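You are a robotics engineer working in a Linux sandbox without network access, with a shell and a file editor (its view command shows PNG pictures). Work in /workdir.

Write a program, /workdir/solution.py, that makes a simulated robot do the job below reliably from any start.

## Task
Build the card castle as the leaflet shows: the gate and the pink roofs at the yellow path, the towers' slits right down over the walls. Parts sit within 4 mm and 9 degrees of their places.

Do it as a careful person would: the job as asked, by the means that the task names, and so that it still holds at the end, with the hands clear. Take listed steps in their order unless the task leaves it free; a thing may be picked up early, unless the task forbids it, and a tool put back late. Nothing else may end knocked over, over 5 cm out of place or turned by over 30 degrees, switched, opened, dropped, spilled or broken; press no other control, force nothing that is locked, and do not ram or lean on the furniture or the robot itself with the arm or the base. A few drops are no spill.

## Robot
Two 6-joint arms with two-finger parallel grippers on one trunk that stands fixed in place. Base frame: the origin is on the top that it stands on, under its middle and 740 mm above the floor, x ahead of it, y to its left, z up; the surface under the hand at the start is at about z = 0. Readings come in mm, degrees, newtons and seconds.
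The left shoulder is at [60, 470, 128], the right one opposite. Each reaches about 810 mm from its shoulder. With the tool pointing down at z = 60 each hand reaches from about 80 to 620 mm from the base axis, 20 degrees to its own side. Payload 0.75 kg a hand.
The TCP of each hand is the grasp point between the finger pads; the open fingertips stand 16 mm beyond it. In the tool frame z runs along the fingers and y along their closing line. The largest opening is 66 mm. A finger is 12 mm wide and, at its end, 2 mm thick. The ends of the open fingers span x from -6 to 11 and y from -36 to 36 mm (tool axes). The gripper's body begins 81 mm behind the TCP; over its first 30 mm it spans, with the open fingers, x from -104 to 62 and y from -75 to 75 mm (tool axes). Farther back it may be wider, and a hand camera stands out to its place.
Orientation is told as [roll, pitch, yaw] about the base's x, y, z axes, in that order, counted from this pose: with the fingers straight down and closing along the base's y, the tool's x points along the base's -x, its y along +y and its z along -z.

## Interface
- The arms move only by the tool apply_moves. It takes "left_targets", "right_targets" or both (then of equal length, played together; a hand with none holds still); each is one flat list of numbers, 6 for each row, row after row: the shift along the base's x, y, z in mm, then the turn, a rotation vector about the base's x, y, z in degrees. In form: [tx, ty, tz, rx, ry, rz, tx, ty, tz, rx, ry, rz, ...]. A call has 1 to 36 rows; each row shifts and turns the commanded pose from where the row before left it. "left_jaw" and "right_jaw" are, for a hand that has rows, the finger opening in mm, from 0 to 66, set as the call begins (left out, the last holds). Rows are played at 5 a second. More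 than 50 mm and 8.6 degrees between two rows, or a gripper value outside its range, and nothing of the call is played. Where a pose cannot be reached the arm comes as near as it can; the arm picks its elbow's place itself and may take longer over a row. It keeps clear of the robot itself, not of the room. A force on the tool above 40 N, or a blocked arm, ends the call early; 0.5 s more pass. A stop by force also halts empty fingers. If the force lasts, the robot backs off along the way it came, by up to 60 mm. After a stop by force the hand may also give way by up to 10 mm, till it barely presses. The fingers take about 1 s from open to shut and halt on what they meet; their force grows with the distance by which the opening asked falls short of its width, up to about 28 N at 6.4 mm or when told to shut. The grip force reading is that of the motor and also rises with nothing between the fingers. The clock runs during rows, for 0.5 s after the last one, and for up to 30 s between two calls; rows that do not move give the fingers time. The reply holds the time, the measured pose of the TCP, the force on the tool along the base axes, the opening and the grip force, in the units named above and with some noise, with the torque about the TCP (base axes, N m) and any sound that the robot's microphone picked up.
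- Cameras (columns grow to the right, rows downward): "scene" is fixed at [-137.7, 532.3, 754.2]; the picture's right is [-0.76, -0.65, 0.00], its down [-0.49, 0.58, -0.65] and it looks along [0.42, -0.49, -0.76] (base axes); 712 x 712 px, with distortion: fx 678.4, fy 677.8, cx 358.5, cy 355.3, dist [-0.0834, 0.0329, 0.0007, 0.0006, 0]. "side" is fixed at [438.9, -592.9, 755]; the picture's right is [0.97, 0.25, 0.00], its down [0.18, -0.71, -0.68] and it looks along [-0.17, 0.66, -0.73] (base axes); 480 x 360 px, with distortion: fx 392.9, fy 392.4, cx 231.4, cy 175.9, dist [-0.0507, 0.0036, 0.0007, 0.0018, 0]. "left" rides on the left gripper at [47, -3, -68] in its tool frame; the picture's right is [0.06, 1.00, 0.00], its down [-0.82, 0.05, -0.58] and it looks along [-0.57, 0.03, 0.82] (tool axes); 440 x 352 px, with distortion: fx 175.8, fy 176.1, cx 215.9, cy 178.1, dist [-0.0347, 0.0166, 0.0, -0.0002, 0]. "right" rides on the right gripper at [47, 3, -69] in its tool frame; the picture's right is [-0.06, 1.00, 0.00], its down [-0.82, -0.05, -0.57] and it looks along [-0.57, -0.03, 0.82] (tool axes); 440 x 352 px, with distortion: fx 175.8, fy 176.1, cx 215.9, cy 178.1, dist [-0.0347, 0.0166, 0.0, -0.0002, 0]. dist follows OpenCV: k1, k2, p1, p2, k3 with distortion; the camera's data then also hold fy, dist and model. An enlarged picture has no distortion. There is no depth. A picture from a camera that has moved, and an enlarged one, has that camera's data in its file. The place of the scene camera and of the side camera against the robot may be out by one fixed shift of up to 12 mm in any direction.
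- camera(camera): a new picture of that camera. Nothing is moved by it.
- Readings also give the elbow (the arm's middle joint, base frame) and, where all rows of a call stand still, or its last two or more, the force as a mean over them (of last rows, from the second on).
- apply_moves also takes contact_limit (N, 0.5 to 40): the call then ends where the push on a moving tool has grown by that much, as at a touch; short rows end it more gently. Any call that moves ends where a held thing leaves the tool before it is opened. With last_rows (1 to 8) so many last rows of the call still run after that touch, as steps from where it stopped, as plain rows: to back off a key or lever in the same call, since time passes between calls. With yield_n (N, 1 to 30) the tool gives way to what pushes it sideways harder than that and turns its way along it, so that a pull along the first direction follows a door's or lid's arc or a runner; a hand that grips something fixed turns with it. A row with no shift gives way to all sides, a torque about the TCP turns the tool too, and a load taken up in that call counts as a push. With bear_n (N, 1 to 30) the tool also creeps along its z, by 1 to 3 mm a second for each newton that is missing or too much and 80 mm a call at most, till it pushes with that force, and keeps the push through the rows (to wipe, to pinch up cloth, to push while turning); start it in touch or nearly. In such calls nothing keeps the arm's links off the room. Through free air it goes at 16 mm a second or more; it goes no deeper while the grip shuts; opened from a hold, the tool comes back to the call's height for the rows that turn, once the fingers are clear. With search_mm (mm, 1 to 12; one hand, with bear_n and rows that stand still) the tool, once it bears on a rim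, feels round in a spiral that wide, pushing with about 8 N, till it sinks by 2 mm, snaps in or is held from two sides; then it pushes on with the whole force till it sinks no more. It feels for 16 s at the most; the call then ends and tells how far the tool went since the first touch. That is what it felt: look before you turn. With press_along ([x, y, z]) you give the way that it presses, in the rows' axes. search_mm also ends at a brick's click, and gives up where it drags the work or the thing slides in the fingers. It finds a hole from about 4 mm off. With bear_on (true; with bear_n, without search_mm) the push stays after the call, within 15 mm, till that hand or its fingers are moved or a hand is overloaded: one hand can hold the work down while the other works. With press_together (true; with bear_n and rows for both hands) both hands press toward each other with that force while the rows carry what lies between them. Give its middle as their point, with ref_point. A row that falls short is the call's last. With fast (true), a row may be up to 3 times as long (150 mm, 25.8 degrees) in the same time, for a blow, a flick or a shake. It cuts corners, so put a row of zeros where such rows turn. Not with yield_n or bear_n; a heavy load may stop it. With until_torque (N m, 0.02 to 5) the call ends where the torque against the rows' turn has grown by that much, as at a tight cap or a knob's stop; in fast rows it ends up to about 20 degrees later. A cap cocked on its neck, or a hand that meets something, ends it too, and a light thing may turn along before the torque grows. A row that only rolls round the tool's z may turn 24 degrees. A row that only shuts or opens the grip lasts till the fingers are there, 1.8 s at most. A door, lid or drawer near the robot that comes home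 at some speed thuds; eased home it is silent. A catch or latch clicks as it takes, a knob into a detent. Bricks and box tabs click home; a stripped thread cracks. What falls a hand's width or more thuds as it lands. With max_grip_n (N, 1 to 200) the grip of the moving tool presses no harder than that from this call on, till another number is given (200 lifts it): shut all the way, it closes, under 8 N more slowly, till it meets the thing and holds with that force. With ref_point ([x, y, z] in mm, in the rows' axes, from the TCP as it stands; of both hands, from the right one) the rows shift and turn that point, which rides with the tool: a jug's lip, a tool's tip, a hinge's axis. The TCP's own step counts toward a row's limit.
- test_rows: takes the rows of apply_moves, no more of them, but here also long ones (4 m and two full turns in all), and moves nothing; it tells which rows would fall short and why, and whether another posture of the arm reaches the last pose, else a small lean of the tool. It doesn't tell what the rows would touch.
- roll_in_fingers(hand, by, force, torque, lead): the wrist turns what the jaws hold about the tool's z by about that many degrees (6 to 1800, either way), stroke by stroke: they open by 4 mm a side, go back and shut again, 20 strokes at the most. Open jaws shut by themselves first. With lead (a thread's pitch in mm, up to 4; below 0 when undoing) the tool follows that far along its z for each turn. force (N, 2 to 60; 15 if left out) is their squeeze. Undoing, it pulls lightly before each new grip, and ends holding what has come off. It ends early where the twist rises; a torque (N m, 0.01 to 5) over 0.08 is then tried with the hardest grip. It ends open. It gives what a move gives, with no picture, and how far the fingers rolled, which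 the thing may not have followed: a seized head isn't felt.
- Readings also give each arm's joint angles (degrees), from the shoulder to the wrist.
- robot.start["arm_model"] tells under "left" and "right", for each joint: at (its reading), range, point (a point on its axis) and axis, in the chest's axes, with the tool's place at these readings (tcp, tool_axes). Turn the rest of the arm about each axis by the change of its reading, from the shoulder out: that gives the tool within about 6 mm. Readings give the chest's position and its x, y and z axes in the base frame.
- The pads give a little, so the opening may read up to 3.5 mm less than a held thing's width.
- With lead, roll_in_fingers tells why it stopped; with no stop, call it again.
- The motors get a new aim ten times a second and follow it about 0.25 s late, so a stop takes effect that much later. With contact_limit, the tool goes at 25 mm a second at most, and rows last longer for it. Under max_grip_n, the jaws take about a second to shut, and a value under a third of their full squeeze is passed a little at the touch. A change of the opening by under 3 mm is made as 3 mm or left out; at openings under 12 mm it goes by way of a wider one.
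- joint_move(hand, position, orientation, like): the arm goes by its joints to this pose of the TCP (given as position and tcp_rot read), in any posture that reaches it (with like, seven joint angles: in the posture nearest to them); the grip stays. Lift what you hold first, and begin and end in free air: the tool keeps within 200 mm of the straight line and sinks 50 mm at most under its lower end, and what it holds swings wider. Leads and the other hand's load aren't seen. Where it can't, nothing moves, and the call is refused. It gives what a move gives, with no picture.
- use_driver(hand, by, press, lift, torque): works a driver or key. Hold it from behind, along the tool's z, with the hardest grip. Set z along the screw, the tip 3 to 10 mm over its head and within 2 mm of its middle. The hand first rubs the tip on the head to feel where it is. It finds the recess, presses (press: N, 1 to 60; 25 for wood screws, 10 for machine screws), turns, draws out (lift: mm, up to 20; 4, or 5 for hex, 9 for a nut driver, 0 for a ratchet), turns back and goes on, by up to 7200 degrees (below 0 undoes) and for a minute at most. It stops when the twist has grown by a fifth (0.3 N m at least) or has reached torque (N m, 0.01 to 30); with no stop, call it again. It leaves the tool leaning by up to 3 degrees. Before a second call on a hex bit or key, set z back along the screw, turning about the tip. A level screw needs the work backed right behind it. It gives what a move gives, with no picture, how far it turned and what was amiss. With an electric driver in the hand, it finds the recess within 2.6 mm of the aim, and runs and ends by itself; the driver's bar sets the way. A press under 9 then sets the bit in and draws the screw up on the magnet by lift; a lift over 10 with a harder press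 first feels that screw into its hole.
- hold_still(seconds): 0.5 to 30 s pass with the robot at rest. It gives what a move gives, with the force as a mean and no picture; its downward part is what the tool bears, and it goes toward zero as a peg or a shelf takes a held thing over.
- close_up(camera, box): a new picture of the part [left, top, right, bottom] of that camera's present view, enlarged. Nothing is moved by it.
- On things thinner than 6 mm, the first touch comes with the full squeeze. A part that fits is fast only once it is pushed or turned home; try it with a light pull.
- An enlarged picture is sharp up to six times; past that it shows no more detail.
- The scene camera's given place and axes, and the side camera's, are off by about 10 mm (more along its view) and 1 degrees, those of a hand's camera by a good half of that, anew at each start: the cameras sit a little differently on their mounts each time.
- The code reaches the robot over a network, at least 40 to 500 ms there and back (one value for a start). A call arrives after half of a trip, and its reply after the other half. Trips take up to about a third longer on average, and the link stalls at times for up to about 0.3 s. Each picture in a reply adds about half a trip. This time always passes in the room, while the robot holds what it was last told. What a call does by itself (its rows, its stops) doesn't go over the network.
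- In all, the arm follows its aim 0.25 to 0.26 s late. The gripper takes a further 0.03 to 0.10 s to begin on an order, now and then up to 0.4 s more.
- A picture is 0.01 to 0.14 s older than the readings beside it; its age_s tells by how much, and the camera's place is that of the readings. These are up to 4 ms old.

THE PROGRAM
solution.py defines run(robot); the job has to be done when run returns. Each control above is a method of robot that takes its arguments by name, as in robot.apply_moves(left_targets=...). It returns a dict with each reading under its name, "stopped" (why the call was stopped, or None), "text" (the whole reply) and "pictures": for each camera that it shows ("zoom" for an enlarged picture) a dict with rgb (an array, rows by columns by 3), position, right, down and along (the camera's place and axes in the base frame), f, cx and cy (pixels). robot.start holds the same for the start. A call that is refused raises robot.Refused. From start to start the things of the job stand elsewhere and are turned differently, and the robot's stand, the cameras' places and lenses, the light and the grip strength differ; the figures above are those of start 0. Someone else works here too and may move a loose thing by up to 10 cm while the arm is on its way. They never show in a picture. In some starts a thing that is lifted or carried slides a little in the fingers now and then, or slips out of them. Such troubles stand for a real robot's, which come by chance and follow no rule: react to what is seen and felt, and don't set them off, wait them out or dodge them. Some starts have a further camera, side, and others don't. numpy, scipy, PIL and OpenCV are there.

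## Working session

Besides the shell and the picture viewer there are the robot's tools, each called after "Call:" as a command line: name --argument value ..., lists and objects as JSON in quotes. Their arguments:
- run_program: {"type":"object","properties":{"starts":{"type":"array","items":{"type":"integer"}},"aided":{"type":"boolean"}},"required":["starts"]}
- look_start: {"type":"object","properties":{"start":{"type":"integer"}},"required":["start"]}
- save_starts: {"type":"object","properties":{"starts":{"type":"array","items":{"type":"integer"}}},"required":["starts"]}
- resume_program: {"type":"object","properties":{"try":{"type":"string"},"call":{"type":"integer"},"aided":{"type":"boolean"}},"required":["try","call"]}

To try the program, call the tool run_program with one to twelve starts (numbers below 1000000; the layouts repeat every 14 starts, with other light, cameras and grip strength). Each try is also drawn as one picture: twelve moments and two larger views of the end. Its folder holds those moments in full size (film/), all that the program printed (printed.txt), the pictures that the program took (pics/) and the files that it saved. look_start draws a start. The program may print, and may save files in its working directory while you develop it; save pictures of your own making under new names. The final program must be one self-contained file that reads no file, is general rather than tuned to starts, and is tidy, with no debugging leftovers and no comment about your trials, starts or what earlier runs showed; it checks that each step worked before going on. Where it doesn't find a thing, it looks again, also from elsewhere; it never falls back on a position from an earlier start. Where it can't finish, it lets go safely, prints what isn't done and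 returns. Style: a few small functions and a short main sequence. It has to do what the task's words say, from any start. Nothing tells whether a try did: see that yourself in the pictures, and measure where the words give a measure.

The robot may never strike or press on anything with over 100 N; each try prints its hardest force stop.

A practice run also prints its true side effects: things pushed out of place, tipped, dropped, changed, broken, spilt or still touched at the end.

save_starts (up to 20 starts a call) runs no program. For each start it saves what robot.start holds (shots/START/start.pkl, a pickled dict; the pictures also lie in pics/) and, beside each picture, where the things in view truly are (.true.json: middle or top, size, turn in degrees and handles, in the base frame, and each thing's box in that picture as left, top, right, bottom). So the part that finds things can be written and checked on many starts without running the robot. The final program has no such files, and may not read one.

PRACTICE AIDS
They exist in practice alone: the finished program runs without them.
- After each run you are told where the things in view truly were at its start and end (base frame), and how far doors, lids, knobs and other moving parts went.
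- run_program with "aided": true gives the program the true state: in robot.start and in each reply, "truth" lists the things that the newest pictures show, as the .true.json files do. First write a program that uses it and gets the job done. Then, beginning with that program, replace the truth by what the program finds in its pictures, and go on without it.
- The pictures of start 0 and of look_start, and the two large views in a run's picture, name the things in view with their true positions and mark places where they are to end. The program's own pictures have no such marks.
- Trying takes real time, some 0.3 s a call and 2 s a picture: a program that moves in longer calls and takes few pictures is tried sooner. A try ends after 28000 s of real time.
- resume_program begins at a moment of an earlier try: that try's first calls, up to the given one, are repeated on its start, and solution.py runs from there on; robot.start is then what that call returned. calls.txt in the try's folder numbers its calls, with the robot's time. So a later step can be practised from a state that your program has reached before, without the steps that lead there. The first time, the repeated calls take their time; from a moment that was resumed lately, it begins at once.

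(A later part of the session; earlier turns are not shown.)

```bash
cd /workdir; ls; wc -l src/*.py; cat src/f_plan.py
```

```text
__pycache__
dev
mont.py
pics
runs
shots
show_true.py
solution.py
src
start0
    63 src/a_geom.py
   245 src/b_vision.py
   112 src/c_models.py
   204 src/d_arm.py
    97 src/e_calib.py
   422 src/f_plan.py
   272 src/f_see.py
   403 src/g_act.py
   127 src/h_main.py
  1945 total


# ---------------------------------------------------------------- parts, grasps and free ways

class Pinches:
    """Ways to hold a part across one width: the tool's poses on it, their costs and their manners."""

    def __init__(self, width, opening, rows):
        self.width, self.opening = width, opening
        self.poses, self.costs, self.manners = (np.array(column) for column in zip(*rows))


class Kind:
    """A kind of part: its shape, how it is held and put in, and the tilts at which it is let go and comes to rest."""

    def __init__(self, name, number, solids, paints, top, turns, rests, holds, lookalikes):
        self.name, self.number, self.solids, self.paints, self.top = name, number, solids, paints, top
        self.cloud, self.coarse = skin(solids), skin(solids, 12)
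        self.hull = np.unique(ConvexHull(np.concatenate([s.corners for s in solids])).equations.round(4), axis=0)
        self.rests, self.holds, self.lookalikes = rests, holds, np.array(lookalikes)
        self.way_in, self.entry = (LONG_WAY, WALL_TOP) if name == "tower" else (SHORT_WAY, 8.2)
        self.alike = np.array([frame(turn * Z) for turn in turns])
        leans = (0, 4.4, -4.4, 8.8, -8.8) if name == "wall" else (0,)  # a slot leaves a wall that much play
        self.leans = np.array([frame(lean * X, 4.5 * Z) @ frame(at=-4.5 * Z) for lean in leans])


def pinches(point, depth, turns, leans, cost=0.0, manner="plain"):
    """Grasps at a point of a part, with their costs: best is a lean that shows the part to the hand camera."""
    return [(pointing(point, turn, lean) @ frame(at=[-3.5, 0, -depth]),
             cost + min(abs(lean + 22) / 22, 2.5) ** 2 + 4 * (lean > 5), manner) for turn in turns for lean in leans]


def merlon_pinches():
    """Grasps across two merlons. In the grazing ones, for a fallen wall, the fingertips end at its far face."""
    grasps = []
    for x, turn in itertools.product((0, -22, 22), (90, 270)):
        for lean in range(-45, 46, 5):
            point = x, 0, WALL_SHOULDER + 1.3 + 1.5 * abs(np.tan(np.radians(lean)))
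            grasps += pinches(point, 16, [turn], [lean], 1.5 * (x != 0))
        for lean in [*range(-140, -30, 5), *range(35, 141, 5)]:
            cos, sin = np.cos(np.radians(lean)), abs(np.sin(np.radians(lean)))
            rise = sin * (3 / max(cos, 0.3) - 5) if cos > 0 else 5 * sin - 3 * cos / sin
            point = x, np.sign(lean * (turn - 180)) * (1.5 - 5 * abs(cos)), WALL_SHOULDER + 1.5 + rise
            grasps += pinches(point, 16, [turn], [lean], 4 + 1.5 * (x != 0) - 8 * min(cos, 0), "grazing")
    return Pinches(33, 39, grasps)


def end_pinches():
    """Grazing grasps across the height of a fallen wall, at either end."""
    grasps = []
    for x, face, lean in itertools.product((-48.5, 48.5), (-90, 90), range(-40, 41, 10)):
        lying, rise = frame(face * X, [x, 0, 29.5]), 5 * abs(np.sin(np.radians(lean))) - 1.5
        grasps += [(lying @ pose, *rest) for pose, *rest in pinches(rise * Z, 16, (0, 180), [lean], 3, "grazing")]
    return Pinches(52, 66, grasps)


def tower_pinches():
    """Grasps from above near the top and, for a lying tower, from the side."""
    sideways = [pinch for z in (65, 47, 30, 15) for pinch in pinches(z * Z, 12, ALL_ROUND, SIDEWAYS, (65 - z) / 8)]
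    return Pinches(44, 62, pinches(80 * Z, 12, ALL_ROUND, range(-60, 61, 5)) + sideways)


# The way in: heights above the seat, each with the share of the supports' offset that the part follows there.
# So a tower takes the tops of leaning walls into its slits and then sets them upright.
SHORT_WAY = [(height, 1) for height in (20, 16, 12, 8, 5, 2, 0)]
LONG_WAY = [*((height, 1) for height in (72, 67, 62, 58, 54, 51)), (48, 0.9), (44, 0.7), (40, 0.45), (35, 0.2),
            *((height, 0) for height in (27, 18, 10, 6, 3, 0))]
ALL_ROUND = range(0, 360, 10)
SIDEWAYS = [side * lean for side in (-1, 1) for lean in (75, 90, 105, 120, 135)]
WALL = Kind("wall", 4, wall_model(), ("lilac", "pale"), WALL_TOP, (0, 180),
            [(side * tilt, side * 90) for side in (-1, 1) for tilt in (90, 90, 90, 70, 110, 50, 130)], merlon_pinches(),
            [frame(at=by * X) @ flip for flip in (frame(180 * X, WALL_TOP * Z), np.eye(4))
             for by in (0, -11, 11, -22, 22)] + [frame(at=[along, 0, up]) for along in (0, -11, 11) for up in (-9, 9)])
TOWER = Kind("tower", 4, tower_model(), ("white", "hole", "purple"), TOWER_TOP, (0,), [(0, 0), (90, 90)],
             tower_pinches(), [frame(at=by * Z) for by in (-12, 12)])
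BLUE, PINK = (Kind(paint + " roof", 2, roof_model(paint), (paint,), ROOF_TOP, ALL_ROUND,
                   [(0, 0), (0, 0), (12, 0), (24, 0), (120, 120)],
                   Pinches(52, 66, pinches(13 * Z, 12, ALL_ROUND, [*range(-70, 71, 5), *SIDEWAYS])),
                   [frame(spin(2, turn) @ spin(0, tilt), 26 * Z) @ frame(at=-26 * Z)
                    for tilt in (120, 80, 40) for turn in range(0, 360, 60)])
              for paint in ("blue", "pink"))
KINDS = BLUE, PINK, WALL, TOWER
BY_THE_CONE = Pinches(29, 43, pinches(46 * Z, 12, ALL_ROUND, range(-65, 1, 5), manner="dragging"))  # no hold to lift by
BY_THE_END = end_pinches()
TUBE = TOWER.solids[:5]  # a tower without its slits and windows

# Where the parts belong on the base: four slots, four corners and the corners' tops, each from the path round.
PLACES = [frame(90 * k * Z) @ frame(at=at) for at in ([0, -PITCH, FLOOR], [-PITCH, -PITCH, FLOOR],
          [-PITCH, -PITCH, FLOOR + TOWER_TOP - ROOF_PLUG]) for k in range(4)]
STEPS = {"gate": [0], "wall": [1, 2, 3], "tower": [4, 5, 6, 7], "blue roof": [10, 11], "pink roof": [8, 9]}


class Part:
    """A piece of the kit, and the place in the castle that it has been built into, if any."""

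    def __init__(self, kind, pose):
        self.kind, self.pose, self.gate, self.place = kind, pose, False, None
        self.suspect = False  # whether trouble may have moved it
        self.moves = 0  # how often it has been put aside
        self.darkness, self.sure = 0.0, True  # where a tower's side has looked dark; whether that settles its turn

    @property
    def name(self):
        return "gate" if self.gate else self.kind.name

    @property
    def middle(self):
        return apply(self.pose, self.kind.top / 2 * Z)

    @property
    def tilt(self):
        return angle(self.pose[:3, 2], Z)

    @property
    def racked(self):
        return self.kind is WALL and self.place is None and self.tilt < 12 and self.pose[2, 3] < FLOOR


class Table:
    """All that is known to stand on the table."""

    BASE_CLOUD, LEAFLET_CLOUD, RACK_CLOUD = skin(BASE, 4), skin(LEAFLET, 8), skin(RACK, 4)
    ROBOT_CLOUD = skin([Solid("black", rings((56, 0), (56, 70)), traced=False),
                        Solid("black", np.r_[rings((42, 70)), rings((60, 450)) - 90 * X], traced=False)]
                       + [Solid("black", rings((r, 0), (r, z)) + shoulder(side) * [1, 1, 0], traced=False)
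                          for side in (-1, 1) for r, z in ((113, 88), (65, 180))], 8)

    def __init__(self):
        self.base, self.leaflet, self.spots, self.parts, self.rack = None, None, None, [], []
        self.mishaps, self.refused = [], []  # poses of a hand at which something went wrong, or that it can't reach
        self.rng = np.random.default_rng(0)

    def loose(self):
        return [part for part in self.parts if part.place is None]

    def built(self):
        return [part for part in self.parts if part.place is not None]

    def move_base(self, pose):
        for part in self.built():
            part.pose = pose @ inv(self.base) @ part.pose
        self.base = pose

    def work_left(self):
        """The leaflet's steps that aren't finished, each with its places that are still empty."""
        steps = [(name, [place for place in places if place not in [part.place for part in self.parts]])
                 for name, places in STEPS.items()]
        return [(name, places) for name, places in steps if places]

    def seats(self, kind, place):
        return self.base @ PLACES[place] @ kind.alike

    def is_seated(self, part, place):
        gaps = np.array([gap(seat, part.pose) for seat in self.seats(part.kind, place)])
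        turn = np.linalg.norm(gaps[:, 3:], axis=1).min()
        return np.linalg.norm(gaps[0, :3]) < 3.3 and turn < (11 if part.kind is WALL else 7.5)

    def is_on_base(self, part):
        return np.abs(apply(inv(self.base) @ part.pose, part.kind.cloud)[:, :2]).max(1).min() < 95

    def of_kind(self, kind):
        return [part for part in self.parts if part.kind is kind]

    def supports(self, place):
        """The built parts that the part for this place has to fit onto."""
        under = () if place < 4 else (place - 4, (place - 1) % 4) if place < 8 else (place - 4,)
        return [part for part in self.parts if part.place in under]

    def is_covered(self, part):
        return any(part in self.supports(other.place) for other in self.built())

    def slots(self):
        """The poses of the rack's slots, as remembered or else as the walls in them tell."""
        return self.rack or [frame(heading(part.pose[:, 0]) * Z, [*part.pose[:2, 3], BOARD])
                             for part in self.parts if part.racked and not self.is_on_base(part)]

    def obstacles(self, *ignored):
        things = [(part.pose, part.kind.cloud) for part in self.parts if part not in ignored]
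        things += [(self.base, self.BASE_CLOUD), (np.eye(4), self.ROBOT_CLOUD), (self.leaflet, self.LEAFLET_CLOUD)]
        things += [(slot, self.RACK_CLOUD) for slot in self.rack]
        return cKDTree(np.concatenate([apply(*thing) for thing in things if thing[0] is not None]), balanced_tree=False)

    def scenery(self, but=None, base=True):
        """What can hide a part or lie behind it in a picture."""
        parts = [(part.kind.solids, part.pose) for part in self.parts if part is not but]
        return parts + [(RACK, slot) for slot in self.slots()] + [(BASE, self.base)] * base


def clearance(obstacles, poses, balls):
    """For each pose, the least room between the balls and the obstacles or the table top."""
    centres = balls[:, :3] @ np.swapaxes(poses[:, :3, :3], 1, 2) + poses[:, None, :3, 3]
    near = obstacles.query(centres, eps=0.1, distance_upper_bound=70)[0]
    return (np.minimum(near, centres[..., 2] - 2) - balls[:, 3]).min(1)


def raised(poses, heights):
    """The poses at each of these heights above themselves."""
    return np.array([frame(at=height * Z) @ poses for height in heights])


def strain(arm, poses, rise):
    """A cost for working at these poses and up to rise mm above them; infinite where the arm can't."""
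    leeway = arm.leeway(raised(poses, (0, rise))).min(0)
    stretch = np.clip(75 - joint_angles(arm.side, poses)[..., 2], 0, None)
    return np.where(leeway > 0.5, np.interp(leeway, [0, 4, 8, 14], [5, 1.6, 0.6, 0]) + (stretch / 30) ** 2, np.inf)


def misgiving(table, pose):
    """A cost for a hand's pose that is much like one at which something went wrong, or one that the arm refused."""
    if any(np.linalg.norm(gap(pose, other)) < 8 for other in table.refused):
        return np.inf
    mishaps, refusals = (sum(np.exp(-np.square(gap(pose, other) / [40, 40, 120, 20, 20, 20]).sum()) for other in others)
                         for others in (table.mishaps, table.refused))
    return 2 * mishaps * (1 + mishaps) + 6 * refusals


def crowding(obstacles, poses, balls, grazing=False):
    """Costs for the hand's nearness to other things at these poses and on the way down to them."""
    way = raised(poses, (0, 20, 45, 70)).reshape(-1, 4, 4)
    room = clearance(obstacles, way, balls[balls[:, 2] < 5] if grazing else balls).reshape(4, -1).min(0)
    return np.where(room < 1, np.inf, np.clip(8 - room, 0, None) / 3)


def seating_costs(table, arm, part):
    """For each grasp, how awkward it is to put a part in at the easiest of the places that are left for it."""
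    kind, obstacles = part.kind, table.obstacles(part)
    seats = np.concatenate([table.seats(kind, place)[:2] for place in dict(table.work_left())[part.name]])
    poses, balls = seats[:, None] @ kind.holds.poses, hand_balls(kind.holds.opening)
    costs = strain(arm, poses, kind.entry + 20)
    costs[np.isfinite(costs)] += crowding(obstacles, poses[np.isfinite(costs)], balls)
    if len(kind.alike) > 2:  # it may go in turned any way
        leans = kind.holds.poses[:, 2, [0, 2]].round(3) @ [1, 1e3]
        return np.array([costs[:, leans == lean].min() for lean in leans])
    return costs.min(0)


def pick_costs(arm, holds, pose, extra=0.0):
    """For each grasp, how awkward it is to take a part that is at this pose."""
    picks = pose @ holds.poses
    costs = np.where(picks[:, 2, 2] < -0.4, holds.costs + extra + (np.degrees(np.arcsin(picks[:, 2, 1])) / 10) ** 2, np.inf)
    costs[np.isfinite(costs)] += strain(arm, picks[np.isfinite(costs)], 60)
    return costs


def move_costs(arm, part, holds, goals):
    """For each grasp and goal, how awkward it is to take the part there."""
    costs = np.full((len(holds.poses), len(goals)), np.inf)
    for number, cost in enumerate(pick_costs(arm, holds, part.pose)):
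        if np.isfinite(cost):
            costs[number] = cost + strain(arm, goals @ holds.poses[number], part.kind.entry + 20)
    return costs


class Move:
    """A plan for one arm to take a part with a grasp to a goal, which may be a place in the castle."""

    def __init__(self, cost, arm, part, holds, number, goal):
        self.cost, self.arm, self.part, self.goal, self.place = cost, arm, part, goal, None
        self.holds, self.grasp, self.manner = holds, holds.poses[number], holds.manners[number]


def plan_move(table, arms, part, goals, extra=0.0, holds=None):
    """The least awkward way to take the part to one of the goals without touching anything else, or None."""
    holds, obstacles, known = holds or part.kind.holds, table.obstacles(part), {}
    balls = hand_balls(holds.opening)

    def crowded(pose, number):
        tool, grazing = pose @ holds.poses[number], holds.manners[number] == "grazing"
        key = (tool.round(2) + 0.0).tobytes()
        if key not in known:
            known[key] = crowding(obstacles, tool, balls, grazing)[0] + misgiving(table, tool)
        return known[key]

    costs = np.concatenate([move_costs(arm, part, holds, goals) + extra for arm in arms])
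    best = Move(np.inf, None, part, holds, 0, None)
    for row in np.argsort(costs.min(1)):
        if costs[row].min() >= best.cost - 0.3:
            break
        side, number = divmod(row, len(holds.poses))
        with_pick = costs[row] + crowded(part.pose, number)
        for column in np.argsort(with_pick)[:40]:
            if with_pick[column] >= best.cost - 0.1:
                break
            cost = with_pick[column] + crowded(goals[column], number)
            if cost < best.cost:
                best = Move(cost, arms[side], part, holds, number, goals[column])
    return best if best.arm else None


def easiest_goal(table, arm, goals, extra):
    """The number of the goal to which the arm can best take the part as it sits in the fingers, or None."""
    kind, poses, obstacles = arm.part.kind, goals @ inv(arm.held), table.obstacles(arm.part)
    costs = (strain(arm, poses, kind.entry + 20)
             + crowding(obstacles, poses, hand_balls(arm.holds.opening - 4), kind is WALL)
             + [np.linalg.norm(gap(arm.pose, pose)[3:]) / 200 + misgiving(table, pose) for pose in poses] + extra)
    return costs.argmin() if np.isfinite(costs).any() else None


def easiest_seat(table, arm, planned):
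    """A place for the held part, best the planned one, and its seat on the base; at need a wall goes in leaning."""
    kind = arm.part.kind
    choices = [(place, PLACES[place] @ turn @ lean, 6 * (place != planned) + angle(lean[:3, 2], Z))
               for place in dict(table.work_left())[arm.part.name] for turn in kind.alike for lean in kind.leans]
    places, seats, extra = zip(*choices)
    best = easiest_goal(table, arm, table.base @ np.array(seats), np.array(extra))
    if best is None:
        raise Trouble(f"the {arm.part.name} sits badly in the fingers")
    return places[best], seats[best]


def stood_on(spots, kind, turned):
    """Poses in which a part, turned so, touches the ground with its middle over each of the spots."""
    return np.array([frame(R, spot - R[:, 2] * [1, 1, 0] * kind.top / 2 - (kind.coarse @ R[2]).min() * Z)
                     for R, spot in zip(turned, spots)])


def resting_poses(table, arms, part, count=480):
    """Poses in which a part can be let go out of the way, and how awkward it is to build it in from there."""
    kind, rng, obstacles = part.kind, table.rng, table.obstacles(part)
    room = obstacles.query(table.spots + [[20 * Z], [70 * Z]])[0].min(0)
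    chosen = rng.choice(np.flatnonzero(room >= min(70 if kind is WALL else 48, np.percentile(room, 80))), count)
    (tilts, ends), turns = rng.choice(kind.rests, count).T, spin(2, rng.uniform(0, 360, count))
    rolls = spin(2, rng.normal(90 - heading(part.pose[2]), 8, count) * (kind is not WALL))  # they keep the same side up
    as_it_is = np.arange(count) < count / 6
    turned = np.where(as_it_is[:, None, None], turns @ part.pose[:3, :3], turns @ spin(0, tilts) @ rolls)
    poses, at_rest = (stood_on(table.spots[chosen], kind, R) for R in (turned, turns @ spin(0, ends) @ rolls))
    upending = np.where((kind.holds.poses[:, 2, 2] < -0.55) & (kind is not WALL), 6, np.inf)  # standing it up first
    seating = {arm: np.minimum(seating_costs(table, arm, part), upending) for arm in arms}
    onward = [[pick_costs(arm, kind.holds, pose, seating[arm]).min() for pose in at_rest] for arm in arms]
    balls = np.insert(kind.coarse, 3, 0, axis=1)
    spare = np.min([clearance(obstacles, lifted, balls) for lifted in raised(poses, (20, 50, 80))], axis=0)
    costs = np.minimum(np.min(onward, axis=0), 20) + (np.abs(ends) - np.abs(ends).min() + np.abs(tilts - ends)) / 8
    costs = np.where(as_it_is, 36, costs) + np.clip(85 - room[chosen], 0, None) / 10
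    return poses, np.where(spare > 14, costs, np.inf)


def plan_aside(table, arms, part):
    """A plan to put a part where it is out of the way and easy to take, or None."""
    if part.moves > 4:
        return None
    goals, costs = resting_poses(table, arms, part)
    moves = [plan_move(table, arms, part, goals, costs, holds)
             for holds in [part.kind.holds] + [BY_THE_END] * (part.kind is WALL)]
    return min(filter(None, moves), key=lambda move: move.cost, default=None)


def plan_drag(table, arms, part):
    """A plan to draw a standing roof along by its cone to where its band is easier to take, or None."""
    if part.kind not in (BLUE, PINK) or part.tilt > 8 or part.moves > 2 or table.is_on_base(part):
        return None
    steps = np.array([spin(2, turn) @ X * far for turn in range(-90, 91, 15) for far in (25, 40, 55)])
    ways = apply(part.pose, 14 * Z) + np.multiply.outer([0.25, 0.5, 0.75, 1], steps)
    room = table.obstacles(part).query(ways)[0] - ROOF_RADIUS
    goals = np.array([shifted(part.pose, step + 1.5 * Z) for step in steps])
    onward = np.array([min(pick_costs(arm, part.kind.holds, goal).min() for arm in arms) for goal in goals])
    costs = np.where(room.min(0) > 4, onward + np.clip(30 - room[-1], 0, None) / 4, np.inf)
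    return plan_move(table, arms, part, goals, costs, BY_THE_CONE)


def plan_building(table, arms, parts, places):
    """The easiest move in the best pairing of parts and places, or None."""
    moves = {(part, place): plan_move(table, arms, part, table.seats(part.kind, place))
             for part in parts for place in places}
    costs = {pair: move.cost if move else 30 for pair, move in moves.items()}
    pairings = [list(zip(parts, order)) for order in itertools.permutations(places, len(parts))]
    pairing = min(pairings, key=lambda pairs: sum(costs[pair] for pair in pairs))
    part, place = min(pairing, key=costs.get)
    log("costs", [(part.middle.round()[:2], [round(costs[part, p], 1) for p in places]) for part in parts])
    if costs[part, place] < 30:
        moves[part, place].place = place
        return moves[part, place]


def possible_moves(table, arms, name, places):
    """Plans for a step's next move, from the most to the least wanted; None for each that can't be made."""
    parts = [part for part in table.loose() if part.name == name]
    ready = [part for part in parts if part.sure or part.moves > 1]
    for part in filter(table.is_on_base, table.loose()):
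        if part in ready:
            yield plan_building(table, arms, [part], places)
        yield plan_aside(table, arms, part)
    building = plan_building(table, arms, ready, places) if ready else None
    for part in [building.part] * int(building.cost > 12) if building else parts:
        yield plan_drag(table, arms, part)
    yield building
    asides = sorted(filter(None, (plan_aside(table, arms, part) for part in parts if not part.racked)),
                    key=lambda move: move.cost)
    yield from (move for move in asides if move.cost < 32)
    for part, other in sorted(itertools.product(parts, table.loose()),
                              key=lambda pair: np.linalg.norm(pair[0].middle - pair[1].middle)):
        near = 0 < np.linalg.norm(part.middle - other.middle) < 150
        if near and other.kind is not WALL and other.moves < 2:
            yield plan_aside(table, arms, other)
    yield from asides
    if name == "gate" and parts and table.work_left()[1][0] == "wall":  # a wall may be in its way
        yield from possible_moves(table, arms, *table.work_left()[1])


def plan_route(arm, goal, obstacles, balls):
    """Joint angles that lead up, across and down to the goal; the shortest such way with room to spare."""
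    hub = joint_angles(arm.side, arm.stance(270, 250, 290, -90, 0))
    heights = np.arange(0, 221, 20)
    legs = []
    for end in (arm.pose, goal):
        poses = raised(end, heights)
        room, leeway = clearance(obstacles, poses, balls), arm.leeway(poses)
        fine = (room > min(room[0], 4) - 2) & (leeway > min(leeway[0], 0) - 0.2)
        legs.append(joint_angles(arm.side, poses[:np.r_[fine, False].argmin()]))
    best = -np.inf, None
    for via in ([], [hub]):
        for up, down in sorted(itertools.product(*(range(0, len(leg), 2) for leg in legs)), key=sum):
            corners = [legs[0][up], *via, legs[1][down]]
            if via:
                corners[1] = np.r_[hub[:5], (corners[0][5] + corners[2][5]) / 2]
            across = np.concatenate([np.linspace(a, b, int(np.abs(a - b).max() / 3) + 2)
                                     for a, b in zip(corners, corners[1:])])
            room = clearance(obstacles, tool_pose(arm.side, across), balls).min()
            if room > best[0]:
                best = room, [*legs[0][1:up + 1], *corners, corners[-1], *legs[1][:down][::-1]]
            if room > 18:
                return best[1]
    return best[1] if best[0] > 3 else None
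```

```bash
cd /workdir; cat src/h_main.py; cat dev/env.py
```

```text
# ---------------------------------------------------------------- looking over the table, and the job itself

PATIENCE = 7  # how many troubles to bear at one stage of the castle

# Stances (x, y, z, turn, lean) to take pictures from; the low ones are for the empty base only.
REST = 280, 450, 300, 0, 0
HIGH_TOUR = [(330, 420, 290, -140, -5), (340, 260, 290, -175, -10), (330, 90, 290, -160, 0),
             PARKED, (330, 130, 290, -60, 0), (250, 330, 300, -20, -5), (200, 150, 300, 0, -10),
             (220, 130, 280, 65, -10), (160, 210, 290, 90, -5), (150, 260, 280, -140, -15)]
LOW_TOUR = [(210, 400, 300, -90, 0), (210, 290, 300, -90, 10), (200, 300, 260, -180, 0), (200, 150, 260, -180, 0),
            (170, 0, 190, -180, -25), (190, -20, 180, -90, -25), (210, 170, 290, -90, 10), (140, 20, 180, 0, 30),
            (190, -10, 180, 30, 18)]


def tour(arm, stances, jitter=np.zeros(5)):
    views = []
    for stance in stances:
        with contextlib.suppress(Trouble):
            arm.swing(arm.stance(*stance + jitter))
        views.append(arm.look())
    arm.swing(arm.stance(*REST))
    return views


def get_bearings(table, arms):
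    """Calibrate cameras and arms on the base; the pictures taken for that."""
    views = []
    for arm in arms:
        x, y, z = arm.pose[:3, 3]
        arm.glide(shifted(arm.pose, [min(x, 330) - x, 0, max(0, 280 - z) * (abs(y) > 200)]), 40)
        arm.swing(arm.stance(*REST), jaw=66)
    for arm in arms:
        for stance in LOW_TOUR[:4]:
            arm.swing(arm.stance(*stance))
            if calibrate_camera(arm):
                break
        own = tour(arm, LOW_TOUR) + tour(arm, HIGH_TOUR)
        calibrate_colours(arm, own)
        views += own
    table.base = calibrate_arms(arms, views)
    return views


def look_again(table, arms):
    """New pictures of the whole table, from stances a little off the earlier ones."""
    inspect(table, arms)
    for arm in arms:
        arm.swing(arm.stance(*REST), jaw=66)
    jitter = table.rng.uniform([-10, 0, 0, -15, -6], [10, 25, 15, 15, 6])
    views = [view for arm in arms for view in tour(arm, HIGH_TOUR, jitter)]
    near, scenery = views_of(views, table.base[:3, 3], 8), table.scenery(base=False)
    fit = fit_model(near, BASE, table.base, [6, 6, 2, 0.3, 0.3, 2], scenery, (10, 5, 3))
    log("base again", gap(table.base, fit.pose), fit.share)
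    if fit.share < 0.55:
        fits = [fit_model(near, BASE, found.pose, [9, 9, 9, 3, 3, 3]) for found in map(find_base, near) if found]
        if not fits:
            raise Trouble("the base isn't seen")
        fit = max(fits, key=lambda fit: fit.count)
        fit.pose = path_first(fit.pose, views)
    table.move_base(fit.pose)
    return views


def check_loose(table, views):
    """Forget the loose parts that the pictures don't show where they were; those that need a closer look."""
    doubtful = []
    for part in table.loose():
        fit = fit_model(views_of(views, part.middle), part.kind.solids, part.pose, [4, 4, 4, 3, 3, 3],
                        table.scenery(but=part), (4, 3))
        log("known", part.name, part.middle.round(), gap(part.pose, fit.pose), fit.share)
        if fit.share < 0.45 or np.abs(gap(part.pose, fit.pose)).max() > 10:
            table.parts.remove(part)
        elif fit.share < 0.6 or part.suspect:
            doubtful.append(part)
    return doubtful


def take_stock(table, arms, views):
    """Find out from the pictures where every part is, and which ones sit in their places."""
    log("survey", snapshot(table, views))
    doubtful, phantoms = check_loose(table, views), []
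    for enough in (0.58, 0.48):
        if len(table.parts) < len(PLACES):
            votes = Votes(views, table.parts)
            table.leaflet = find_leaflet(views, votes, table.rng) if table.leaflet is None else table.leaflet
            doubtful += find_parts(table, views, votes, enough, phantoms)
        phantoms, doubtful = [part for part in doubtful if not study(table, arms, views, part)], []
    walls = table.of_kind(WALL)
    if walls and not any(wall.gate for wall in walls):
        darkness = [door_darkness(table, views, wall) for wall in walls]
        log("doors", darkness)
        walls[np.argmax(darkness)].gate = max(darkness) > 0.3
    if table.spots is None:
        table.spots = resting_spots(table, arms, Votes(views, table.parts).flat_spots())
        table.rack = table.slots()
    for name, places in table.work_left():
        for part, place in itertools.product(table.loose(), places):
            if part.name == name and table.is_seated(part, place):
                part.place = place
    log("stock", [(p.name, p.middle.round(), round(p.tilt), p.place) for p in table.parts], len(table.spots))


def run(robot):
    table, arms = Table(), [Arm(robot, name) for name in ("left", "right")]
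    troubles = []  # for each, how many parts had been built in
    while troubles.count(len(table.built())) < PATIENCE:
        try:
            take_stock(table, arms, get_bearings(table, arms) if table.base is None else look_again(table, arms))
            if len(table.parts) < len(PLACES) and troubles.count(len(table.built())) < 3:
                raise Trouble("not all parts are seen")
            while table.work_left():
                make_move(table, arms)
            if not inspect(table, arms):
                raise Trouble("not all that is built sits in its place")
            print("The castle is built.")
            return
        except (Trouble, robot.Refused) as trouble:
            print(f"Looking again: {trouble}.")
            log("!! TROUBLE", trouble, len(REC))
            troubles.append(len(table.built()))
            table.mishaps += [arm.pose for arm in arms]
            for arm in arms:
                with contextlib.suppress(Trouble, robot.Refused):
                    free_hand(table, arms, arm)
    print("Not done:", ", ".join(f"{len(places)} x {name}" for name, places in table.work_left()) or "the last check")
import sys,glob,pickle,time
sys.path.insert(0,'/workdir/dev')
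for f in sorted(glob.glob('/workdir/src/*.py')): exec(compile(open(f).read(),f,'exec'))
import plot as PL
np.set_printoptions(suppress=True,precision=2,linewidth=190)
def log(*a): print(*[round(float(x),2) if isinstance(x,(float,np.floating)) else x for x in a])
def note(*a,**k): pass
def load(run): return pickle.load(open((glob.glob(f'/workdir/runs/{run}/log.pkl')+glob.glob(f'/workdir/runs/{run}*/log.pkl'))[0],'rb'))
class Replay:
    class Refused(Exception): pass
    def __init__(s,d,start): s.rec,s.k,s.start=d['rec'],0,start
    def __getattr__(s,name):
        def call(**kw):
            n,_,r=s.rec[s.k]; s.k+=1; assert n==name,(n,name,s.k); return r
        return call
def draw(view,rgb,items,scale=2,others=(),col=(255,0,0),im=None):
    if im is None: im=cv2.resize(rgb,None,fx=scale,fy=scale,interpolation=cv2.INTER_CUBIC)
    for solids,pose in items:
        P,out,i,o=outline(view,solids,pose,others)
        if len(P):
            for u in (view.project(apply(pose,P))+.5)*scale-.5: cv2.circle(im,(int(round(u[0]*16)),int(round(u[1]*16))),12,col,-1,cv2.LINE_AA,4)
    return im
def sview(s,arm=None):
    v=View(s['pic'],s['pose'],s['cast']); v.hand=[(finger_model(s['opening'],.8),s['hand'])]; v.close=False; v.arm=arm; return v
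class FArm: pass
def restore(d,k):
    s=d['surveys'][k]; A={}
    for side,c in s['clear'].items():
        A[side]=FArm(); A[side].clear=c; A[side].side=side; A[side].offsets,A[side].mount,A[side].cast=s['calib'][side]; A[side].opening=66
    tb=Table(); tb.base,tb.leaflet,tb.spots=s['base'],s['leaflet'],s['spots']
    tb.rack=s.get('rack',[])
    for n,p,g,pl,su in s['parts']:
        q=Part({k.name:k for k in KINDS}[n],p); q.gate,q.place,q.suspect=g,pl,su; tb.parts.append(q)
    return tb,[sview(v,A[v['side']]) for v in s['views']],A,s['truth']
def read_pose(r,h): return frame(Rotation.from_euler('xyz',r[h+'_tcp_rot'],degrees=True).as_matrix()@TOOL_DOWN,r[h+'_position'])
```

```bash
cd /workdir; cat src/g_act.py
```

```text
# ---------------------------------------------------------------- moving about and looking closely

PARKED = 325, 280, 280, -122, -27  # a stance: x, y, z, turn and lean


def bulk(arm):
    """Balls that cover the hand and what it holds."""
    held = [np.insert(apply(arm.held, arm.part.kind.coarse), 3, 3.0, axis=1)] if arm.part else []
    return np.concatenate([hand_balls(arm.opening), *held])


def travel(table, arm, goal, **options):
    """Move the hand, with the part that it holds, to the goal by a free way."""
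    route = plan_route(arm, goal, table.obstacles(arm.part), bulk(arm))
    if route is None:
        raise Trouble("there is no free way")
    arm.follow(route, **options)


def park(table, arms, but=None):
    """Take the open hands out of the way, to where their cameras see the castle from two corners."""
    for arm in sorted(arms, key=lambda arm: arm.pose[1, 3] * arm.side):
        goal = arm.stance(*PARKED)
        if arm is not but and np.linalg.norm(gap(arm.pose, goal)[:3]) > 30:
            travel(table, arm, goal, jaw=66)


def refit(table, views, part, doubt, guesses=None, reaches=(14, 8, 4, 3), enough=0.5):
    """Correct a part's pose from pictures, trying guesses till a fit is convincing; whether it was seen."""
    scenery, fit = table.scenery(but=part), Fit(part.pose)
    for guess in [part.pose] if guesses is None else guesses:
        fit = max(fit, fit_model(views, part.kind.solids, guess, doubt, scenery, reaches), key=Fit.merit)
        if fit.share > 0.82:
            break
    log("refit", part.name, gap(part.pose, fit.pose), fit.share, [int(fit.count)], *[shot(view, part.kind.solids, fit.pose, scenery) for view in views])
    seen = fit.share > enough and fit.count > 30
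    if seen:
        part.pose = fit.pose
    return seen


def refit_built(table, views, part):
    """Correct the pose of a part in the castle, where a wall may lean either way; whether it was seen."""
    guesses = table.base @ PLACES[part.place] @ part.kind.leans[:1 if table.is_covered(part) else None]
    return refit(table, views, part, [1, 1, 1, 1.5, 1.5, 1.5], guesses, (5, 3), enough=0.35)


def refit_base(table, view, doubt=(3, 3, 1.5, 0.3, 0.3, 1)):
    """Correct the poses of the base and of all that is built on it; whether it was seen."""
    fit = fit_model([view], BASE, table.base, doubt, table.scenery(base=False), (10, 5, 3))
    log("base", gap(table.base, fit.pose), fit.share, fit.count, shot(view, BASE, fit.pose, table.scenery(base=False)))
    seen = fit.share > 0.5 and fit.count > 40
    if seen:
        table.move_base(fit.pose)
    return seen


def refit_castle(table, view, place):
    """Correct the castle's pose by the base or, at a roof's place, by the tower under it; whether that was seen."""
    if place < 8:
        return refit_base(table, view)
    tower, = table.supports(place)
    known = tower.pose
    seen = refit(table, [view], tower, [3, 3, 2, 0.3, 0.3, 1], reaches=(12, 6, 3))
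    change, tower.pose = tower.pose @ inv(known), known
    table.move_base(change @ table.base)
    return seen


def align(table, view):
    """Correct a picture's pose so that it shows the base where that is known to be; whether it shows it."""
    known = table.base
    seen = refit_base(table, view, (6, 6, 4, 1, 1, 1.5))
    view.move(known @ inv(table.base))
    table.move_base(known)
    return seen


def inspect(table, arms):
    """Look at the castle with both parked hands; whether its uppermost parts sit in their places."""
    park(table, arms)
    views = [arm.look(apply(table.base, 60 * Z), 300) for arm in arms]
    if not any(refit_base(table, view, (6, 6, 4, 1, 1, 1.5)) for view in views):
        return False
    views, built = [view for view in views if align(table, view)], table.built()
    for part in sorted(built, key=lambda part: -part.place):
        seen = refit_built(table, views, part)
        log("   built", part.name, part.place, gap(PLACES[part.place], inv(table.base) @ part.pose), truth_of(part))
        if not table.is_covered(part) and not (seen and table.is_seated(part, part.place)):
            part.place, part.suspect = None, True
    return table.built() == built


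def walk_round(table, arms, point, count=3):
    """Enlarged pictures of a point, taken aslant from sides that lie as far apart as can be."""
    obstacles, balls, views, turns = table.obstacles(), hand_balls(66), [], []
    choices = [(arm, turn, pointing(point, turn, -40) @ frame(at=[-15, 0, -150]))
               for arm in arms for turn in range(0, 360, 15)]
    choices = [(arm, turn, pose) for arm, turn, pose in choices
               if arm.leeway(raised(pose, (0, 60))).min() > 3 and clearance(obstacles, pose[None], balls) > 15]
    for _ in range(count if choices else 0):
        arm, turn, pose = max(choices, key=lambda choice: min([120] + [abs(wrap(choice[1] - done)) for done in turns])
                              + point[1] * choice[0].side / 10)
        park(table, arms, but=arm)
        travel(table, arm, pose)
        views.append(arm.look(point, 170))
        turns.append(turn)
    return views


def study(table, arms, views, part):
    """Look closely at a part that the pictures leave in doubt, and forget it if it isn't there; whether it is."""
    close = walk_round(table, arms, part.middle)
    for view in close if table.is_on_base(part) else []:
        align(table, view)
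    views += close
    part.darkness = part.darkness * (not part.suspect)
    before = part.pose  # dev
    fit = confirm(table, close or views_of(views, part.middle), part, np.array([8, 8, 8, 8, 8, 8]))
    log("study", part.name, part.middle.round(), gap(before, fit.pose), fit.share, *[shot(view, part.kind.solids, fit.pose, table.scenery(but=part)) for view in close])
    part.suspect = False
    if fit.share < 0.45 or overlaps(table, part, but=part):
        table.parts.remove(part)
    return part in table.parts


# ---------------------------------------------------------------- taking a part and putting it down

GRIP = 6  # newtons
JOGS = [(0, 0, 0), (0, 0, 0), (0.9, 0.9, 0), (-0.9, -0.9, 0), (0.9, -0.9, 0), (-0.9, 0.9, 0)]


def settle(arm, held, goal, within):
    """Correct the hand's pose till the point that it carries rests at the goal."""
    for _ in range(8):
        miss = gap(arm.pose @ held, goal)
        if np.hypot(*miss[:2]) < within and abs(miss[2]) < 2 * within:
            return
        arm.glide(goal @ inv(held), 3)


def lower(arm, start, goal):
    """Lower the hand in short steps till it is there or is held up; how far it then is above the goal."""
    way, lags, sag = gap(start, goal), [0.0], arm.sag
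    count = int(-way[2] / 3) + 1
    for share in [*np.arange(1, count + 1) / count, 1, 1]:
        aim = nudged(start, way * share)
        arm.glide(aim, 1.5)
        lags.append(-gap(arm.pose, aim)[2])
        if min(lags[-2:]) > 3.5 or arm.load > 12 or gap(arm.pose, goal)[2] > -0.8:
            break
    arm.sag = sag
    return -gap(arm.pose, goal)[2]


def spot(table, arm, part):
    """Correct the pose of a part that lies under the hand."""
    doubt = np.array([5, 5, 4, 3, 3, 4])
    guesses = [nudged(part.pose, table.rng.normal(0, doubt * size)) for size in np.linspace(0, 1.6, 30)]
    if not refit(table, [arm.look(part.middle, 140)], part, doubt, guesses):
        raise Trouble(f"a {part.name} isn't where it was")


def grip(table, move):
    """Come down over the part and shut the fingers on it."""
    arm, part, grasp, grazing = move.arm, move.part, move.grasp, move.manner == "grazing"
    travel(table, arm, shifted(part.pose @ grasp, 55 * Z))
    spot(table, arm, part)
    arm.glide(shifted(part.pose @ grasp, 12 * Z), 8)
    settle(arm, inv(grasp), shifted(part.pose, 12 * Z), 1.5)
    spot(table, arm, part)
    settle(arm, inv(grasp), shifted(part.pose, 10 * Z), 1.5)
    if lower(arm, shifted(part.pose @ grasp, 10 * Z), shifted(part.pose @ grasp, -2 * grazing * Z)) > 3 + 3 * grazing:
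        raise Trouble("the fingers met something")
    arm.set_jaw(0, rows=8, max_grip_n=GRIP)
    for _ in range(3 * grazing):
        if arm.opening > move.holds.width + 1:  # the fingertips stick to the ground
            arm.glide(shifted(arm.pose, Z), 0.2)
    log("gripped", arm.opening, arm.grip, gap(arm.pose, part.pose @ grasp))
    arm.part, arm.held, arm.holds, part.place = part, inv(arm.pose) @ part.pose, move.holds, None


def pick(table, move):
    """Take the part and lift it."""
    grip(table, move)
    move.arm.glide(shifted(move.arm.pose, 18 * Z), 3)
    move.arm.glide(shifted(move.arm.pose, 30 * Z), 8)
    check_hold(table, move.arm)


def drag(table, move):
    """Draw the part along without lifting it."""
    grip(table, move)
    move.arm.part = None  # it stays on the ground, so there is never anything to put down
    move.arm.glide(move.goal @ move.grasp, 2)
    move.part.pose = move.goal
    move.arm.set_jaw(move.holds.opening)
    move.arm.glide(shifted(move.arm.pose, 50 * Z), 5)


def watch(arm):
    """An enlarged picture of the held part's lower end and what is round it."""
    view = arm.look(apply(arm.pose @ arm.held, 0.3 * arm.part.kind.top * Z), 150)
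    arm.part.pose = arm.pose @ arm.held
    return view


def is_holding(arm):
    return arm.part is not None and abs(arm.opening - arm.holds.width + 1) < 5


def check_hold(table, arm):
    """See how the part sits in the fingers, where it may have swung or slid."""
    if not is_holding(arm):
        raise Trouble(f"the {arm.part.name} isn't in the fingers")
    view, pivot = watch(arm), frame(at=[3.5, 0, 13])
    guesses = [shifted(arm.pose @ pivot @ frame(swing * Y) @ inv(pivot) @ arm.held, slide * Z)
               for swing in sorted(range(-60, 61, 6), key=abs) for slide in (0, 6, -6, 12, -12)]
    if not refit(table, [view], arm.part, [3, 3, 3, 4, 4, 4], guesses):
        raise Trouble(f"the {arm.part.name} has slipped")
    if arm.part.kind is TOWER:
        find_slits(table, [view], arm.part)
        refit(table, [view], arm.part, [3, 3, 3, 4, 4, 4])
    arm.held = inv(arm.pose) @ arm.part.pose


def entry_offset(table, place):
    """The shift and turn (base's axes) that bring a place's part over the tops of the parts that it has to meet."""
    offset = np.zeros(6)
    for part in table.supports(place):
        pose, seat = inv(table.base) @ part.pose, PLACES[part.place]
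        if part.kind is WALL:
            top = apply(PLACES[place], WALL_SHOULDER * Z)
            offset[:3] += seat[:3, 1] * ((pose[:3, 3] - top) @ pose[:3, 1]) * np.sign(pose[:3, 1] @ seat[:3, 1])
        else:
            offset[:3] += apply(pose, TOWER_TOP * Z) - apply(seat, TOWER_TOP * Z)
    return offset


def vantage(table, arm, near, points):
    """A free pose, not far from another one, from which the hand camera sees the points past the held part."""
    steps = table.rng.normal([0, 0, 40, 0, 0, 0], [50, 50, 25, 12, 12, 12], (600, 6))
    steps[::3, 3:] *= 2.5
    poses = np.array([nudged(near, step) for step in steps])
    free = (arm.leeway(poses) > 2) & (clearance(table.obstacles(arm.part), poses, bulk(arm)) > 20)

    def merit(pose):
        lens, hand = arm.sight(pose), [(arm.part.kind.solids, pose @ arm.held), (finger_model(arm.opening), pose)]
        hidden = cast_rays(hand, lens.eye, unit(points - lens.eye))[0] >= 0
        return (lens.holds(lens.project(points), 20) & ~hidden).mean() - np.linalg.norm(gap(near, pose) * [1, 1, 1, 4, 4, 4]) / 500

    return max(poses[free][:200], key=merit, default=near)


def size_up(table, arm, place, hover):
    """From beside a place, correct the poses of the castle and of the parts that the held one has to meet."""
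    spot = table.base @ PLACES[place]
    travel(table, arm, vantage(table, arm, hover, apply(spot, grid([-20, 10, 40], [-20, 10, 40], [0, arm.part.kind.entry]))))
    arm.part.pose = arm.pose @ arm.held
    if not refit_castle(table, arm.look(), place):
        raise Trouble("the castle isn't where it was")
    view = arm.look(apply(spot, [15, 15, 0.6 * arm.part.kind.entry]), 170)
    refit_castle(table, view, place)
    for part in table.supports(place):
        refit_built(table, [view], part)


def sink_to(table, arm, place, aim, height):
    """Bring the held part down to a pose on the base, jogging it where it catches; whether it got there."""
    part, sag, free = arm.part, arm.sag, height > arm.part.kind.entry
    for attempt, jog in enumerate(JOGS):
        goal = table.base @ shifted(aim, jog) @ inv(arm.held)
        if any(jog) and not free:
            arm.sag = sag
            arm.glide(shifted(goal, (arm.pose[2, 3] - goal[2, 3] + 3) * Z), 1.5)
        arm.glide(goal, 1.5 if gap(arm.pose, goal)[2] > -10 else 3)
        view = watch(arm)
        refit_castle(table, view, place)
        seen = refit(table, [view], part, [2, 2, 2, 3, 3, 3], raised(part.pose, (0, 4, 8, -4, 12)))
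        miss, slide = gap(part.pose, table.base @ aim), gap(arm.pose @ arm.held, part.pose)
        log("  insert", height, miss, round(arm.load))
        if not seen or np.hypot(*slide[3:5]) > 7:
            return False
        free = height - max(miss[2], 0) > part.kind.entry
        if free or np.abs(slide).max() > 2:
            arm.held = inv(arm.pose) @ part.pose
        astray = free and height < part.kind.entry + 5 and np.hypot(*miss[:2]) > 1.5
        if (miss[2] > (-2 if height else -1.2) and not astray) or (attempt and miss[2] > -2.5):
            return True
    return False


def insert(table, arm, place, seat):
    """Lower the held part into its seat, looking after each step; whether it went in."""
    offset = entry_offset(table, place)
    log("offset", offset[:3] @ seat[:3, :3])
    return all(sink_to(table, arm, place, shifted(nudged(seat, share * offset), height * Z), height)
               for height, share in arm.part.kind.way_in)


def let_go(arm):
    arm.glide(shifted(arm.pose, 1.5 * Z), 0.45, jaw=arm.holds.opening)
    arm.part = None
    arm.glide(shifted(arm.pose, 15 * Z), 3)
    with contextlib.suppress(Trouble):  # as far as the arm can
        arm.glide(shifted(arm.pose, 35 * Z), 10)


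def build_in(table, arm, place):
    """Carry the held part to its place in the castle and put it in."""
    part, kind, unseen = arm.part, arm.part.kind, False
    for _ in range(6):
        place, seat = easiest_seat(table, arm, place)
        if kind is TOWER or unseen:
            size_up(table, arm, place, shifted(table.base @ seat, (kind.entry + 20) * Z) @ inv(arm.held))
        over = shifted(nudged(seat, entry_offset(table, place)), (kind.entry + 20) * Z)
        travel(table, arm, table.base @ over @ inv(arm.held))
        check_hold(table, arm)
        if np.abs(gap(part.pose, table.base @ over)[3:]).max() > 5:
            continue
        if not (refit_castle(table, arm.look(), place) or kind is TOWER or unseen):
            unseen = True
        elif insert(table, arm, place, seat):
            part.place = place
            return let_go(arm)
        else:
            arm.glide(shifted(arm.pose, (kind.entry + 20 - gap(table.base @ seat, arm.pose @ arm.held)[2]) * Z), 3)
            check_hold(table, arm)
    raise Trouble(f"the {part.name} doesn't go in")


def set_down(table, arms, arm, goal=None):
    """Leave the held part on the table: at the goal, if there is one and the hand can still take it there."""
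    for arrived in (False, True, True, True):
        if goal is None or easiest_goal(table, arm, goal[None], 0) is None:
            goals, costs = resting_poses(table, arms, arm.part)
            best = easiest_goal(table, arm, goals, costs)
            if best is None:
                break
            goal = goals[best]
        elif arrived:
            start = shifted(goal, 10 * Z) @ inv(arm.held)
            arm.glide(start, 4)
            lower(arm, start, goal @ inv(arm.held))
            arm.part.pose = goal
            return let_go(arm)
        travel(table, arm, shifted(goal, 35 * Z) @ inv(arm.held))
        with contextlib.suppress(Trouble):
            check_hold(table, arm)
    raise Trouble(f"there is nowhere to put the {arm.part.name}")


def choose_move(table, arms):
    """The most wanted move that an arm can really make."""
    for _ in range(12):
        move = next(filter(None, possible_moves(table, arms, *table.work_left()[0])), None)
        if move is None:
            break
        park(table, arms, but=move.arm)
        move.arm.set_jaw(move.holds.opening)
        barred = [pose for pose in (move.part.pose @ move.grasp, move.goal @ move.grasp) if not move.arm.reaches(pose)]
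        if not barred:
            return move
        log("barred", [pose[:3, 3].round() for pose in barred])
        table.refused += barred
    raise Trouble(f"no {table.work_left()[0][0]} can be taken")


def make_move(table, arms):
    """Build the next part in, or first move one that is in the way or lies badly."""
    move = choose_move(table, arms)
    log("== move", move.part.name, move.part.middle.round(), move.place, move.goal[:3, 3].round(), move.arm.name, move.cost, np.degrees(np.arctan2(move.grasp[2, 0], -move.grasp[2, 2])), len(REC))
    move.part.suspect = True
    if move.place is not None:
        pick(table, move)
        build_in(table, move.arm, move.place)
        if not inspect(table, arms):
            raise Trouble("not all that is built sits in its place")
        move.part.suspect = False
        return
    if move.manner == "dragging":
        drag(table, move)
    else:
        pick(table, move)
        set_down(table, arms, move.arm, move.goal)
    move.part.suspect, move.part.moves = False, move.part.moves + 1
    if not study(table, arms, [], move.part):
        raise Trouble(f"the {move.part.name} didn't stay where it was put")


def free_hand(table, arms, arm):
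    """After trouble, put down what the hand still holds, open it and raise it."""
    if is_holding(arm):
        with contextlib.suppress(Trouble):
            set_down(table, arms, arm)
    if is_holding(arm):
        height = apply(arm.pose @ arm.held, arm.part.kind.cloud)[:, 2].min()
        lower(arm, arm.pose, shifted(arm.pose, -max(height - 3, 1) * Z))
    arm.set_jaw(min(66, arm.opening + 8), rows=3)
    arm.part = None
    arm.glide(shifted(arm.pose, np.clip(200 - arm.pose[2, 3], 0, 80) * Z), 6)
```

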